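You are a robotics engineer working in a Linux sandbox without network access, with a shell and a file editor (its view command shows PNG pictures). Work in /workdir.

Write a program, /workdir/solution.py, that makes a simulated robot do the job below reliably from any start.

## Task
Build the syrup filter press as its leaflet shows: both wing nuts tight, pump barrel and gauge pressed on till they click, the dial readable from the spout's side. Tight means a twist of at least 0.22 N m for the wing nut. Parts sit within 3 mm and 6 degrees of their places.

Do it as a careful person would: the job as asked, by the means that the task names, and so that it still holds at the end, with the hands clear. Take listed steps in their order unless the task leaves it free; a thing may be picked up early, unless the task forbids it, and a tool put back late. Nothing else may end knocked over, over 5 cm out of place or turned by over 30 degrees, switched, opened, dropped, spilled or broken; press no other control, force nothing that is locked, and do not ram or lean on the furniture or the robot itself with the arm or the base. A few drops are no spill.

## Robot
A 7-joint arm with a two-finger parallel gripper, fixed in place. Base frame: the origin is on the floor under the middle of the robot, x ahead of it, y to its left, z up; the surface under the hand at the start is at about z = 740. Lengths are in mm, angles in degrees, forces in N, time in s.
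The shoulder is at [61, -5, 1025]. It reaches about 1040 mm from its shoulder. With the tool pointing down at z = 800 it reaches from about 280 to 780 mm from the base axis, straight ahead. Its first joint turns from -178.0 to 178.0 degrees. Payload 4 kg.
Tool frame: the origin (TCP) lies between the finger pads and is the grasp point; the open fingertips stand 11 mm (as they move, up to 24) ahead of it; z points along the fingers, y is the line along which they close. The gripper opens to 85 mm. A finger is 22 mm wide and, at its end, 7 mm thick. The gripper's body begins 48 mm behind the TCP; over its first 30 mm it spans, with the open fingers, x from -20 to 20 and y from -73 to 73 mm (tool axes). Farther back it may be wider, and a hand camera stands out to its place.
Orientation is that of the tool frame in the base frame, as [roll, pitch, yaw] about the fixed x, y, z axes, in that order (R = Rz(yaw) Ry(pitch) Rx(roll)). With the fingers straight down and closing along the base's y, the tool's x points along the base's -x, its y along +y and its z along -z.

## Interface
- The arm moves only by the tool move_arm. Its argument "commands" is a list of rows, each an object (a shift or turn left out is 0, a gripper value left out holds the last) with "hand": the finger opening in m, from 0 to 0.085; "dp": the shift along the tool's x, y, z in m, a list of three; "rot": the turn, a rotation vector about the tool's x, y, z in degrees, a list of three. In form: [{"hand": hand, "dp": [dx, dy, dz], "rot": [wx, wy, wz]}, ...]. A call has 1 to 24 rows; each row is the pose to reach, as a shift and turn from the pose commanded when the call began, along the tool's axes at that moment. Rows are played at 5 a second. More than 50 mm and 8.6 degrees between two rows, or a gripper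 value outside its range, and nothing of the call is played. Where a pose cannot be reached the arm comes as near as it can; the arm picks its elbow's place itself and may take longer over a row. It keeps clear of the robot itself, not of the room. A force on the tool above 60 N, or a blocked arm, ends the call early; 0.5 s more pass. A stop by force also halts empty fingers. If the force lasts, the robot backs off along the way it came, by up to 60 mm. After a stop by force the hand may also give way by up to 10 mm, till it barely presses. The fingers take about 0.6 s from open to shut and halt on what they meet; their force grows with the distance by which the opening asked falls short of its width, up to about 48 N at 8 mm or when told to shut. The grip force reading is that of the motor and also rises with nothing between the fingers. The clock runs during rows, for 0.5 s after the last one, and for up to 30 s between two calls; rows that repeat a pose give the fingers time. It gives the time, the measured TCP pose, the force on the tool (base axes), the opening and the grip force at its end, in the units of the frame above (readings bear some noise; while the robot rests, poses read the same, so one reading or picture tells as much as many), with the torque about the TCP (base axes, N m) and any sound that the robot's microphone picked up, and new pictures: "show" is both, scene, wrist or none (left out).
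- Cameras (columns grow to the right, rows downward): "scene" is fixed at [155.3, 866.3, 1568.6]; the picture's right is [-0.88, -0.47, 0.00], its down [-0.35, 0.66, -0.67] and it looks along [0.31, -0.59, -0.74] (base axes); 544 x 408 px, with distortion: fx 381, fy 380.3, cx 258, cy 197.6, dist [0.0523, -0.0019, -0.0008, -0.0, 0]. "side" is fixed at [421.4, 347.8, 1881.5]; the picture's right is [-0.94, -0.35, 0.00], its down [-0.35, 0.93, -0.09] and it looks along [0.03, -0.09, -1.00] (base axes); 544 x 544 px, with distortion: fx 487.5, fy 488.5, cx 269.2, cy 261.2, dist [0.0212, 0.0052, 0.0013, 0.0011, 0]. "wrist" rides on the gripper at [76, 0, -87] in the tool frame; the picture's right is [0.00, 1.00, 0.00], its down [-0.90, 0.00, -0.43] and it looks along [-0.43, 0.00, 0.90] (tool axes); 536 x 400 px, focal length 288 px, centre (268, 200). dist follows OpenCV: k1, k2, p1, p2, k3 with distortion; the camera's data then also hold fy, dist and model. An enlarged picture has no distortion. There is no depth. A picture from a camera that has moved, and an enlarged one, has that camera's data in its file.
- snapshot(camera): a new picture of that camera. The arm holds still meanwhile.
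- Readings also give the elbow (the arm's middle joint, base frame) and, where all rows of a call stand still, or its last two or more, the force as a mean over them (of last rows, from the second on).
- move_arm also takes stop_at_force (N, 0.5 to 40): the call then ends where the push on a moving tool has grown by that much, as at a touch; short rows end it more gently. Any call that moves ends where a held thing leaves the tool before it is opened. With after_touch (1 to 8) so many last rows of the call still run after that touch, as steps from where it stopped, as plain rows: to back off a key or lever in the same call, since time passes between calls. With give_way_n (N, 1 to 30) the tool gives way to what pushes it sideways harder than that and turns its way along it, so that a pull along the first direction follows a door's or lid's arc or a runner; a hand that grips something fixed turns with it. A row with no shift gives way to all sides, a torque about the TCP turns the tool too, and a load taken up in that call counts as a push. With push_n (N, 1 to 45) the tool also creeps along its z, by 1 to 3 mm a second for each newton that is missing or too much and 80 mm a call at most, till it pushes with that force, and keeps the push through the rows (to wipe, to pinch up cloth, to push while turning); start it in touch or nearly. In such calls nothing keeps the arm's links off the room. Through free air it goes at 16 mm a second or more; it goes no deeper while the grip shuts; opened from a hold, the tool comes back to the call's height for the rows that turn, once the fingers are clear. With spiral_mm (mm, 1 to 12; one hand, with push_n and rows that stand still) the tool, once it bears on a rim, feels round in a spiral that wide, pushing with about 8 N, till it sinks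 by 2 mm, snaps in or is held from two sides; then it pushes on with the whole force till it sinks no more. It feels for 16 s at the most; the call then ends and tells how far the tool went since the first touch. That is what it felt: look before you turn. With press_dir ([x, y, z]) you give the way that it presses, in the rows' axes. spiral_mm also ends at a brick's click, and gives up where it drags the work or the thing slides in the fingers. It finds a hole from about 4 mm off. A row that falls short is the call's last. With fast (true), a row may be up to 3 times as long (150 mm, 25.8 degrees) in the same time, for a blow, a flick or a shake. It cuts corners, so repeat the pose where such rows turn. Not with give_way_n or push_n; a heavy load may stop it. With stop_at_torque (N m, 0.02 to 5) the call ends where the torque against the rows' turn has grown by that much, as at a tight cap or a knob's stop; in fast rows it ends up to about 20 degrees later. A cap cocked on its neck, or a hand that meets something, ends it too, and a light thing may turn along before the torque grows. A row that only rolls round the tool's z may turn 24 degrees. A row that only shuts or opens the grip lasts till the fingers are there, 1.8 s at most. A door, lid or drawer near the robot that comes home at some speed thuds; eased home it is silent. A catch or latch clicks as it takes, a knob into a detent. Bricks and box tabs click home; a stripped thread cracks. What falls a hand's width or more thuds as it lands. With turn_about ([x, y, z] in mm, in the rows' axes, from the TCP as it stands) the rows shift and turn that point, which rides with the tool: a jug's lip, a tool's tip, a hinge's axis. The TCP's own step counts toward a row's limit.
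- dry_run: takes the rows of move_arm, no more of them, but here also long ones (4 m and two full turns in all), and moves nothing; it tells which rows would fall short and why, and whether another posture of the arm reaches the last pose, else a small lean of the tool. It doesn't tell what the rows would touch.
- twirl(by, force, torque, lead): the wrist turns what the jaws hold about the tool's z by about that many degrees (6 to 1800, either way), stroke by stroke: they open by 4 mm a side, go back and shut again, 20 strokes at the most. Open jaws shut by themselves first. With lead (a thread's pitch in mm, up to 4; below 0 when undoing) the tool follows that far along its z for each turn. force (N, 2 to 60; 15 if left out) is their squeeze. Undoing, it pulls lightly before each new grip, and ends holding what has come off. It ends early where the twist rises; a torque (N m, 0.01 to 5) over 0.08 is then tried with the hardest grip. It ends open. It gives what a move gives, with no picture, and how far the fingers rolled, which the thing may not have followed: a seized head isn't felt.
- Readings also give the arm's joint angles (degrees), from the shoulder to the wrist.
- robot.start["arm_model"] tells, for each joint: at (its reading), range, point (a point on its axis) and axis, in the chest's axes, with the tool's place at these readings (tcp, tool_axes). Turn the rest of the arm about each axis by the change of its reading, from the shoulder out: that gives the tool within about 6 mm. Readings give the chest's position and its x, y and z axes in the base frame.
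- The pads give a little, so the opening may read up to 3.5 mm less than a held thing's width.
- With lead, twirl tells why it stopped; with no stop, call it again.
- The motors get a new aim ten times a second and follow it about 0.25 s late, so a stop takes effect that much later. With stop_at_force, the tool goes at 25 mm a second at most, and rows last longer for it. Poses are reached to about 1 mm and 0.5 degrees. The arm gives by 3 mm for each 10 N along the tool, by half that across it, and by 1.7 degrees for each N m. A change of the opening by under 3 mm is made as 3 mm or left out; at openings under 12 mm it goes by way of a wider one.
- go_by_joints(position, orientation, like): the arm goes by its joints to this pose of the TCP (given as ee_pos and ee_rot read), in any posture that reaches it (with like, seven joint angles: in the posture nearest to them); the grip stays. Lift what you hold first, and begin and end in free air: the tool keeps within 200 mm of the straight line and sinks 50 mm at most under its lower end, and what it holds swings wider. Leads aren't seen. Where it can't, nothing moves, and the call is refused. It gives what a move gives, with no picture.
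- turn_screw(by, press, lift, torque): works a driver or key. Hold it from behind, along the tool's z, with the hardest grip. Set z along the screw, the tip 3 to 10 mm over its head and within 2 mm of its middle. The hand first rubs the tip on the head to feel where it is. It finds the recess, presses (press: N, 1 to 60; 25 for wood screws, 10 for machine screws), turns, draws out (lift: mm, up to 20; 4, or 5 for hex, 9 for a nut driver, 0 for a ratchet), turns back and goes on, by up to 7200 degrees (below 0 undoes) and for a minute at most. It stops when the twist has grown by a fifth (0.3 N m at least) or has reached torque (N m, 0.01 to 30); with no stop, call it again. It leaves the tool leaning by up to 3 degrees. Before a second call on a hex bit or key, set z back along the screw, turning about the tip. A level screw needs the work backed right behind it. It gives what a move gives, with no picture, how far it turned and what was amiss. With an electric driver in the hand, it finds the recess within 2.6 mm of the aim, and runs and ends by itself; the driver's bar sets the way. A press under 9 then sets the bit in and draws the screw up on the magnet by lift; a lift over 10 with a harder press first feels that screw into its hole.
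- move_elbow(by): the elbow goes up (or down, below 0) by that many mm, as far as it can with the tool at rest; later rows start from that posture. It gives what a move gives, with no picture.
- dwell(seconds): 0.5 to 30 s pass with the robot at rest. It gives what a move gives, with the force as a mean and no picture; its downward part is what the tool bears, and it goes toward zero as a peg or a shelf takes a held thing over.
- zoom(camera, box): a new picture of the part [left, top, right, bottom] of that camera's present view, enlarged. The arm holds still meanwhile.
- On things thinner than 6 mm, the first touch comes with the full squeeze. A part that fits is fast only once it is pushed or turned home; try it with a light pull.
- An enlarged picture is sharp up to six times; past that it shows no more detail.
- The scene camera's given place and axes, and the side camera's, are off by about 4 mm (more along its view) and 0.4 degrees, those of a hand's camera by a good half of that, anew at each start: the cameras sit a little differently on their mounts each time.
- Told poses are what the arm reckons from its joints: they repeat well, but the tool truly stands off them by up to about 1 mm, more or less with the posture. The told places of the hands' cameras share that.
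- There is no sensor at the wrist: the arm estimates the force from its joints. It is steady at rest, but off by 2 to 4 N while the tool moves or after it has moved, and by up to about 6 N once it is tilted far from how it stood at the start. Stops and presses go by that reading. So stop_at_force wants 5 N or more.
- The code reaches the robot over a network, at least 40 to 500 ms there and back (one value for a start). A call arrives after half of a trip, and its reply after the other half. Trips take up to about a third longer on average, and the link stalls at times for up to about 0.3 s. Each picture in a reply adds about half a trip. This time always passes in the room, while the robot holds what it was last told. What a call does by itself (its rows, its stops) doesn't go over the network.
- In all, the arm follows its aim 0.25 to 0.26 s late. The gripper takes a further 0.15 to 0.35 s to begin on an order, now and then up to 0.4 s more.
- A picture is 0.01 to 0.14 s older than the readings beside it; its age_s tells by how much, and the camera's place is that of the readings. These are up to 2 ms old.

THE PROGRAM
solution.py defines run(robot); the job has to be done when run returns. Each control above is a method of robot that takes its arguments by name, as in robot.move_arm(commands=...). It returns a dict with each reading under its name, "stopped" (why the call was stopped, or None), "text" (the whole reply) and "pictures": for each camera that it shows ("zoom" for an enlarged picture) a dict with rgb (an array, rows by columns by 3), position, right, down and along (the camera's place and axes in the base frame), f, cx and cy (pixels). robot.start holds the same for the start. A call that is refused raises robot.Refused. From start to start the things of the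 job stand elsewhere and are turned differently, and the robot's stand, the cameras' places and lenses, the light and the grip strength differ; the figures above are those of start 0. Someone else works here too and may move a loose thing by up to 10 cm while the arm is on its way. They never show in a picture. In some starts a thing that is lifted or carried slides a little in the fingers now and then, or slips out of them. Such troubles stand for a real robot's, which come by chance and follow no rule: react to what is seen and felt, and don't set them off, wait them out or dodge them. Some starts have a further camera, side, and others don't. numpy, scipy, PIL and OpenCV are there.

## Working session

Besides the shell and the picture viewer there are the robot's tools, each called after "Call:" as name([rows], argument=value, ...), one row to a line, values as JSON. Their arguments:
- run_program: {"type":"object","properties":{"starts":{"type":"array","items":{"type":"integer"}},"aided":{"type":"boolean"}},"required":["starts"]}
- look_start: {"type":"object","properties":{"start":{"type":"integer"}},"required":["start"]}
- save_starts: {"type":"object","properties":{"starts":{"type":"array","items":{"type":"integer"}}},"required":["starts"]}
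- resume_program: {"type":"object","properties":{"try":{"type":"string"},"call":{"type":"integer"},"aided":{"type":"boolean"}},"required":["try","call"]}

Start 0 reads:
clock: 0.0
ee_pos: [521.6, -153.2, 1038.5]
ee_rot: [-180.0, 0.1, 179.9]
contact_force: [0.0, 0.0, 0.0]
wrist_torque: [0.0, 0.0, 0.0]
width: 85.2
finger_force: 0.3
joint angles: [6.4, 27.9, 41.2, 76.9, -18.2, 81.7, -146.0]
elbow: [260.0, 15.1, 1395.0]
chest position: [-0.2, 0.1, 1024.7]
chest axes: [[1.0, -0.0004, 0.0], [0.0004, 1.0, 0.0], [0.0, 0.0, 1.0]]
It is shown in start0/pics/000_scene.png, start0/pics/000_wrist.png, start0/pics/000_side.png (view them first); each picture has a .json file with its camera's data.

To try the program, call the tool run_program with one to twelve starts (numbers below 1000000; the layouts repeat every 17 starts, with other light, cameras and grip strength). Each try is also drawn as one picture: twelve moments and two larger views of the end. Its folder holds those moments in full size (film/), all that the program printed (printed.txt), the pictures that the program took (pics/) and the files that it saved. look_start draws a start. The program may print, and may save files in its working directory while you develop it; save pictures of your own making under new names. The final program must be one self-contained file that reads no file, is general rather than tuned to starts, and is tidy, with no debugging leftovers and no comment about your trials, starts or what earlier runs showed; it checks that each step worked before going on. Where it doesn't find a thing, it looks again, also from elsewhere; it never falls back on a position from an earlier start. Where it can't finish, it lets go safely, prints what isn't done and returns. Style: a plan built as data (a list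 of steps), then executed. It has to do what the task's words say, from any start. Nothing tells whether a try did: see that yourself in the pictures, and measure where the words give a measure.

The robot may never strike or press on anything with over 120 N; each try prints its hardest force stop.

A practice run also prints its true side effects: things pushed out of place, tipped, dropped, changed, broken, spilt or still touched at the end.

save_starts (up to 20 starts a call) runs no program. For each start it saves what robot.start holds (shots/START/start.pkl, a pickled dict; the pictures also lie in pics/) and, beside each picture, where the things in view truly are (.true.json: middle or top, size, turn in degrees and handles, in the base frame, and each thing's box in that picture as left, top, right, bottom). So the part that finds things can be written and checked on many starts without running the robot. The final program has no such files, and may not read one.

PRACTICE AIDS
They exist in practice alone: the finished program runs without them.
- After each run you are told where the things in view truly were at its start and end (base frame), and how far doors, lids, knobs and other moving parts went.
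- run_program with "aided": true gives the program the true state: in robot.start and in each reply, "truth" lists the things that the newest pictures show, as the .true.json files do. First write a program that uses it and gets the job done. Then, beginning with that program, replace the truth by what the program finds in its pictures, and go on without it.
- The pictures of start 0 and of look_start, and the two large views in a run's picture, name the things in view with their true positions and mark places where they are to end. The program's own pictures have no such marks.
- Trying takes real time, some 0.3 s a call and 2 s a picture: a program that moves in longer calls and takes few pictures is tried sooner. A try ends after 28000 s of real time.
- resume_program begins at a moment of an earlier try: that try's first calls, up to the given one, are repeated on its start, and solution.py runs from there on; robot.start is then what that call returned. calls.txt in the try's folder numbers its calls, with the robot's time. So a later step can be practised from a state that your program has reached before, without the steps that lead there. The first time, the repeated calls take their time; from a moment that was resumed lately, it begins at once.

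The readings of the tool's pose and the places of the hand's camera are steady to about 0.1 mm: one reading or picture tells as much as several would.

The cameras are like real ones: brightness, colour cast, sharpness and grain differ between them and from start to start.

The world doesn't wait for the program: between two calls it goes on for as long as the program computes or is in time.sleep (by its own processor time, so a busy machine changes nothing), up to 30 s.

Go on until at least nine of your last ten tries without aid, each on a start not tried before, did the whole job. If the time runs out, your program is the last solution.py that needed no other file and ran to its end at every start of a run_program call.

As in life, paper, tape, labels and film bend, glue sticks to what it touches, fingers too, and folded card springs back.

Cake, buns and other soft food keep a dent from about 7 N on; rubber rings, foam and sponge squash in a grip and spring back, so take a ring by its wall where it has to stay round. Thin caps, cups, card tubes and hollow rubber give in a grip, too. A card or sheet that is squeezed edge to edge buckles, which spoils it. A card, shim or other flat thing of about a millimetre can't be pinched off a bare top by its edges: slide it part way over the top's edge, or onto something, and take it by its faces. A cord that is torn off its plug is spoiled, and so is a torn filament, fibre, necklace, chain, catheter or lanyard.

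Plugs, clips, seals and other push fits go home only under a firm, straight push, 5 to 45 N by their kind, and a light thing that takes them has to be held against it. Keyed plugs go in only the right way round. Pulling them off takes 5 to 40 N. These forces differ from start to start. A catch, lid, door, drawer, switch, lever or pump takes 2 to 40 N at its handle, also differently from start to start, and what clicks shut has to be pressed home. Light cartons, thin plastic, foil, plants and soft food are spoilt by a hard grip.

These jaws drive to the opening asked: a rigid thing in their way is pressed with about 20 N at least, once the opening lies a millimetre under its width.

```bash
cd /workdir && ls -laR . | head -50 && cat start0/pics/*.json; nproc; free -g; python3 -V; pip list 2>/dev/null | head -50
```

```text
.:
total 16
drwxr-xr-x  4 agent agent 4096 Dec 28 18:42 .
drwxr-xr-x 22 root  root  4096 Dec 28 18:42 ..
drwxr-xr-x  2 agent agent 4096 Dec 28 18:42 pics
drwxr-xr-x  3 agent agent 4096 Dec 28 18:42 start0

./pics:
total 8
drwxr-xr-x 2 agent agent 4096 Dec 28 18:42 .
drwxr-xr-x 4 agent agent 4096 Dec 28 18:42 ..

./start0:
total 12
drwxr-xr-x 3 agent agent 4096 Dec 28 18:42 .
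drwxr-xr-x 4 agent agent 4096 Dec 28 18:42 ..
drwxr-xr-x 2 agent agent 4096 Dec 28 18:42 pics

./start0/pics:
total 1084
drwxr-xr-x 2 agent agent   4096 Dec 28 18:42 .
drwxr-xr-x 3 agent agent   4096 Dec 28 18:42 ..
-rw-r--r-- 1 agent agent    274 Jan  1  1970 000_scene.json
-rw-r--r-- 1 agent agent 368387 Jan  1  1970 000_scene.png
-rw-r--r-- 1 agent agent    274 Jan  1  1970 000_side.json
-rw-r--r-- 1 agent agent 420490 Jan  1  1970 000_side.png
-rw-r--r-- 1 agent agent    194 Jan  1  1970 000_wrist.json
-rw-r--r-- 1 agent agent 298002 Jan  1  1970 000_wrist.png
{"position": [155.3, 866.3, 1568.6], "right": [-0.8829, -0.4695, 0.0], "down": [-0.3494, 0.6571, -0.6679], "along": [0.3136, -0.5897, -0.7442], "f": 381.0, "cx": 258.0, "cy": 197.6, "fy": 380.3, "dist": [0.0523, -0.0019, -0.0008, -0.0, 0], "model": "radial", "age_s": 0.115}{"position": [421.4, 347.8, 1881.5], "right": [-0.9364, -0.3509, 0.0], "down": [-0.3494, 0.9324, -0.0922], "along": [0.0324, -0.0864, -0.9957], "f": 487.5, "cx": 269.2, "cy": 261.2, "fy": 488.5, "dist": [0.0212, 0.0052, 0.0013, 0.0011, 0], "model": "radial", "age_s": 0.127}{"position": [447.0, -152.4, 1125.7], "right": [0.0022, 1.0, -0.0012], "down": [0.902, -0.0014, 0.4319], "along": [0.4319, -0.0021, -0.902], "f": 288.4, "cx": 268.0, "cy": 200.0, "age_s": 0.105}2
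               total        used        free      shared  buff/cache   available
Mem:               3           0           3           0           0           3
Swap:              0           0           0
Python 3.13.15
```

View /workdir/start0/pics/000_scene.png

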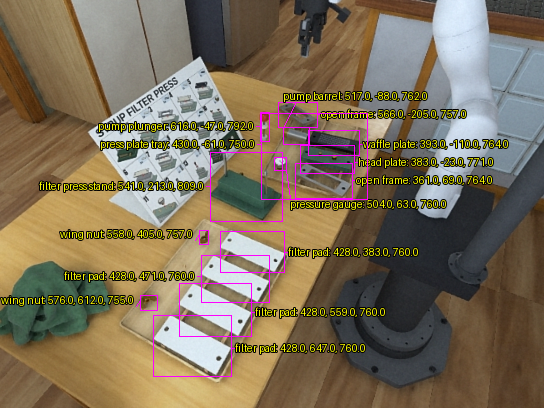

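View /workdir/start0/pics/000_wrist.png

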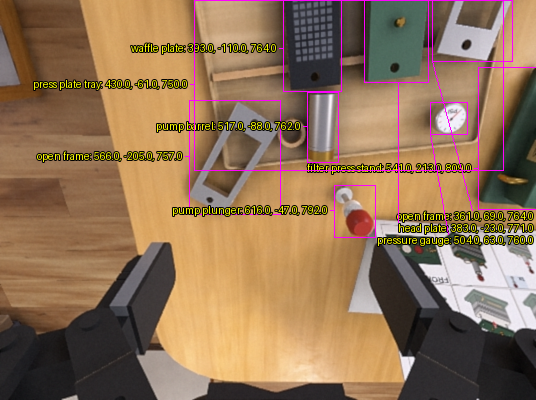

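View /workdir/start0/pics/000_side.png

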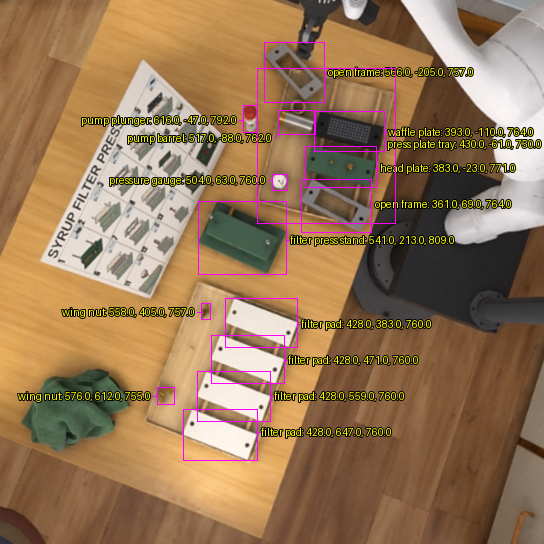

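Call:
save_starts(starts=[0,1,2,3,4,5,6,7,8,9,10,11,12,13,14,15,16])

```text
shots/0: start.pkl, pics/000_scene.true.json, pics/000_wrist.true.json, pics/000_side.true.json
shots/1: start.pkl, pics/000_scene.true.json, pics/000_wrist.true.json, pics/000_side.true.json
shots/2: start.pkl, pics/000_scene.true.json, pics/000_wrist.true.json, pics/000_side.true.json
shots/3: start.pkl, pics/000_scene.true.json, pics/000_wrist.true.json, pics/000_side.true.json
shots/4: start.pkl, pics/000_scene.true.json, pics/000_wrist.true.json, pics/000_side.true.json
shots/5: start.pkl, pics/000_scene.true.json, pics/000_wrist.true.json, pics/000_side.true.json
shots/6: start.pkl, pics/000_scene.true.json, pics/000_wrist.true.json, pics/000_side.true.json
shots/7: start.pkl, pics/000_scene.true.json, pics/000_wrist.true.json, pics/000_side.true.json
shots/8: start.pkl, pics/000_scene.true.json, pics/000_wrist.true.json, pics/000_side.true.json
shots/9: start.pkl, pics/000_scene.true.json, pics/000_wrist.true.json, pics/000_side.true.json
shots/10: start.pkl, pics/000_scene.true.json, pics/000_wrist.true.json, pics/000_side.true.json
shots/11: start.pkl, pics/000_scene.true.json, pics/000_wrist.true.json, pics/000_side.true.json
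shots/12: start.pkl, pics/000_scene.true.json, pics/000_wrist.true.json, pics/000_side.true.json
shots/13: start.pkl, pics/000_scene.true.json, pics/000_wrist.true.json, pics/000_side.true.json
shots/14: start.pkl, pics/000_scene.true.json, pics/000_wrist.true.json, pics/000_side.true.json
shots/15: start.pkl, pics/000_scene.true.json, pics/000_wrist.true.json, pics/000_side.true.json
shots/16: start.pkl, pics/000_scene.true.json, pics/000_wrist.true.json, pics/000_side.true.json
```

```bash
cd /workdir && ls -R shots | head -40; python3 -c "import numpy, scipy, cv2, PIL; print(numpy.__version__, scipy.__version__, cv2.__version__, PIL.__version__)"; python3 -c "import matplotlib; print(matplotlib.__version__)"; which gcc g++ cc
```

```text
shots:
0
1
10
11
12
13
14
15
16
2
3
4
5
6
7
8
9

shots/0:
pics
start.pkl

shots/0/pics:
000_scene.json
000_scene.png
000_scene.true.json
000_side.json
000_side.png
000_side.true.json
000_wrist.json
000_wrist.png
000_wrist.true.json

shots/1:
pics
start.pkl

shots/1/pics:
000_scene.json
2.3.5 1.16.1 4.12.0 12.3.0Traceback (most recent call last):
  File "<string>", line 1, in <module>
    import matplotlib; print(matplotlib.__version__)
    ^^^^^^^^^^^^^^^^^
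ModuleNotFoundError: No module named 'matplotlib'
which: no gcc in (/usr/local/sbin:/usr/local/bin:/usr/sbin:/usr/bin:/sbin:/bin)
which: no g++ in (/usr/local/sbin:/usr/local/bin:/usr/sbin:/usr/bin:/sbin:/bin)
which: no cc in (/usr/local/sbin:/usr/local/bin:/usr/sbin:/usr/bin:/sbin:/bin)
```

```bash
cd /workdir && cat shots/0/pics/000_side.true.json; echo; python3 -c "
import pickle
d=pickle.load(open('shots/0/start.pkl','rb'))
for k,v in d.items():
    if k=='pictures':
        for c,p in v.items():
            print(c,{a:(b if a!='rgb' else b.shape) for a,b in p.items()})
    else: print(k,repr(v))
"
```

```text
{"time_s": 0.0, "things": [{"name": "filter press stand", "centre": [541.0, 213.0, 809.0], "size": [180.0, 110.0, 138.0], "yaw": -4.0, "tilt": 0, "foot_top_z": [740.0, 878.0], "box": [198, 201, 286, 274]}, {"name": "filter pad", "centre": [428.0, 647.0, 760.0], "size": [155.0, 58.0, 5.0], "yaw": 0.0, "tilt": 0, "foot_top_z": [758.0, 763.0], "box": [183, 409, 257, 460]}, {"name": "open frame", "centre": [361.0, 69.0, 764.0], "size": [155.0, 58.0, 12.0], "yaw": -8.0, "tilt": 0, "foot_top_z": [758.0, 770.0], "box": [301, 179, 371, 232]}, {"name": "filter pad", "centre": [428.0, 559.0, 760.0], "size": [155.0, 58.0, 5.0], "yaw": 0.0, "tilt": 0, "foot_top_z": [758.0, 763.0], "box": [197, 371, 270, 421]}, {"name": "waffle plate", "centre": [393.0, -110.0, 764.0], "size": [155.0, 58.0, 12.0], "yaw": 7.0, "tilt": 0, "foot_top_z": [758.0, 770.0], "box": [314, 111, 384, 151]}, {"name": "filter pad", "centre": [428.0, 471.0, 760.0], "size": [155.0, 58.0, 5.0], "yaw": 0.0, "tilt": 0, "foot_top_z": [758.0, 763.0], "box": [211, 335, 284, 383]}, {"name": "open frame", "centre": [566.0, -205.0, 757.0], "size": [155.0, 58.0, 12.0], "yaw": -31.0, "tilt": 8, "foot_top_z": [740.0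, 775.0], "box": [264, 42, 324, 102]}, {"name": "filter pad", "centre": [428.0, 383.0, 760.0], "size": [155.0, 58.0, 5.0], "yaw": 0.0, "tilt": 0, "foot_top_z": [758.0, 763.0], "box": [225, 298, 297, 347]}, {"name": "head plate", "centre": [383.0, -23.0, 771.0], "size": [155.0, 58.0, 27.0], "yaw": 7.0, "tilt": 0, "foot_top_z": [758.0, 785.0], "box": [305, 146, 376, 187]}, {"name": "pump plunger", "centre": [616.0, -47.0, 792.0], "size": [30.0, 30.0, 104.0], "yaw": 84.0, "tilt": 0, "foot_top_z": [740.0, 844.0], "box": [243, 105, 257, 132]}, {"name": "wing nut", "centre": [576.0, 612.0, 755.0], "size": [38.0, 18.0, 23.0], "yaw": -111.0, "tilt": 90, "foot_top_z": [746.0, 764.0], "box": [157, 387, 174, 404]}, {"name": "wing nut", "centre": [558.0, 405.0, 757.0], "size": [38.0, 18.0, 23.0], "yaw": -90.0, "tilt": 0, "foot_top_z": [746.0, 769.0], "box": [201, 303, 210, 319]}, {"name": "pump barrel", "centre": [517.0, -88.0, 762.0], "size": [34.0, 33.0, 80.0], "yaw": -88.0, "tilt": 90, "foot_top_z": [745.0, 780.0], "box": [278, 110, 315, 134]}, {"name": "pressure gauge", "centre": [504.0, 63.0, 760.0], "size": [36.0, 36.0, 29.0], "yaw": -83.0, "tilt": 0, "foot_top_z": [746.0, 775.0], "box": [272, 174, 287, 190]}, {"name": "press plate tray", "centre": [430.0, -61.0, 750.0], "size": [340.0, 260.0, 20.0], "yaw": -83.0, "tilt": 0, "foot_top_z": [740.0, 760.0], "box": [257, 68, 395, 223]}]}
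stopped None
text 'clock: 0.0\nee_pos: [521.6, -153.2, 1038.5]\nee_rot: [-180.0, 0.1, 179.9]\ncontact_force: [0.0, 0.0, 0.0]\nwrist_torque: [0.0, 0.0, 0.0]\nwidth: 85.2\nfinger_force: 0.3\njoint angles: [6.4, 27.9, 41.2, 76.9, -18.2, 81.7, -146.0]\nelbow: [260.0, 15.1, 1395.0]\nchest position: [-0.2, 0.1, 1024.7]\nchest axes: [[1.0, -0.0004, 0.0], [0.0004, 1.0, 0.0], [0.0, 0.0, 1.0]]'
clock 0.0
ee_pos [521.6, -153.2, 1038.5]
ee_rot [-180.0, 0.1, 179.9]
contact_force [0.0, 0.0, 0.0]
wrist_torque [0.0, 0.0, 0.0]
width 85.2
finger_force 0.3
joint angles [6.4, 27.9, 41.2, 76.9, -18.2, 81.7, -146.0]
elbow [260.0, 15.1, 1395.0]
chest position [-0.2, 0.1, 1024.7]
chest axes [[1.0, -0.0004, 0.0], [0.0004, 1.0, 0.0], [0.0, 0.0, 1.0]]
scene {'position': array([ 155.3,  866.3, 1568.6]), 'right': array([-0.8829, -0.4695,  0.    ]), 'down': array([-0.3494,  0.6571, -0.6679]), 'along': array([ 0.3136, -0.5897, -0.7442]), 'f': 381.0, 'cx': 258.0, 'cy': 197.6, 'fy': 380.3, 'dist': array([ 0.0523, -0.0019, -0.0008, -0.    ,  0.    ]), 'model': 'radial', 'age_s': 0.115, 'rgb': (408, 544, 3)}
wrist {'position': array([ 447. , -152.4, 1125.7]), 'right': array([ 0.0022,  1.    , -0.0012]), 'down': array([ 0.902 , -0.0014,  0.4319]), 'along': array([ 0.4319, -0.0021, -0.902 ]), 'f': 288.4, 'cx': 268.0, 'cy': 200.0, 'age_s': 0.105, 'rgb': (400, 536, 3)}
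side {'position': array([ 421.4,  347.8, 1881.5]), 'right': array([-0.9364, -0.3509,  0.    ]), 'down': array([-0.3494,  0.9324, -0.0922]), 'along': array([ 0.0324, -0.0864, -0.9957]), 'f': 487.5, 'cx': 269.2, 'cy': 261.2, 'fy': 488.5, 'dist': array([0.0212, 0.0052, 0.0013, 0.0011, 0.    ]), 'model': 'radial', 'age_s': 0.127, 'rgb': (544, 544, 3)}
arm_model {'at': [6.43, 27.87, 41.23, 76.94, -18.2, 81.72, -146.0], 'range': [[-175.0, 175.0], [-126.0, 126.0], [-175.0, 175.0], [2.0, 145.0], [-175.0, 175.0], [-117.0, 117.0], [-175.0, 175.0]], 'point': [[60.0, 0.0, -128.4], [60.6, -5.3, 0.0], [159.0, -0.7, 186.0], [259.9, 15.5, 370.0], [434.1, -94.7, 338.3], [521.1, -153.2, 323.1], [521.4, -153.0, 155.7]], 'axis': [[0.0, 0.0, 1.0], [-0.112, 0.9937, 0.0], [-0.4645, -0.0523, -0.884], [0.4948, 0.8125, -0.3081], [-0.8204, 0.5537, 0.1428], [0.5596, 0.8288, 0.0011], [-0.0016, -0.0002, 1.0]], 'slides': [False, False, False, False, False, False, False], 'tcp': [521.7, -153.0, 13.6], 'tool_axes': [[-1.0, 0.0005, -0.0016], [0.0005, 1.0, 0.0002], [0.0016, 0.0002, -1.0]]}
```

```bash
cd /workdir && mkdir -p v && python3 -c "
from PIL import Image, ImageDraw
for cam in ['scene','side','wrist']:
  for part,rng in enumerate([range(0,9),range(9,17)]):
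    ims=[Image.open(f'shots/{i}/pics/000_{cam}.png').convert('RGB') for i in rng]
    w=max(i.width for i in ims);h=max(i.height for i in ims)
    M=Image.new('RGB',(w*3,h*3))
    for k,im in enumerate(ims):
        ImageDraw.Draw(im).text((5,5),str(list(rng)[k]),fill='red')
        M.paste(im,((k%3)*w,(k//3)*h))
    M.save(f'v/all_{cam}_{part}.png')
    print(cam,[i.size for i in ims])
"
```

```text
scene [(544, 408), (544, 408), (544, 408), (544, 408), (544, 408), (544, 408), (544, 408), (544, 408), (544, 408)]
scene [(544, 408), (544, 408), (544, 408), (544, 408), (544, 408), (544, 408), (544, 408), (544, 408)]
side [(544, 544), (544, 544), (544, 544), (544, 544), (544, 544), (544, 544), (544, 544), (544, 544), (544, 544)]
side [(544, 544), (544, 544), (544, 544), (544, 544), (544, 544), (544, 544), (544, 544), (544, 544)]
wrist [(536, 400), (536, 400), (536, 400), (536, 400), (536, 400), (536, 400), (536, 400), (536, 400), (536, 400)]
wrist [(536, 400), (536, 400), (536, 400), (536, 400), (536, 400), (536, 400), (536, 400), (536, 400)]
```

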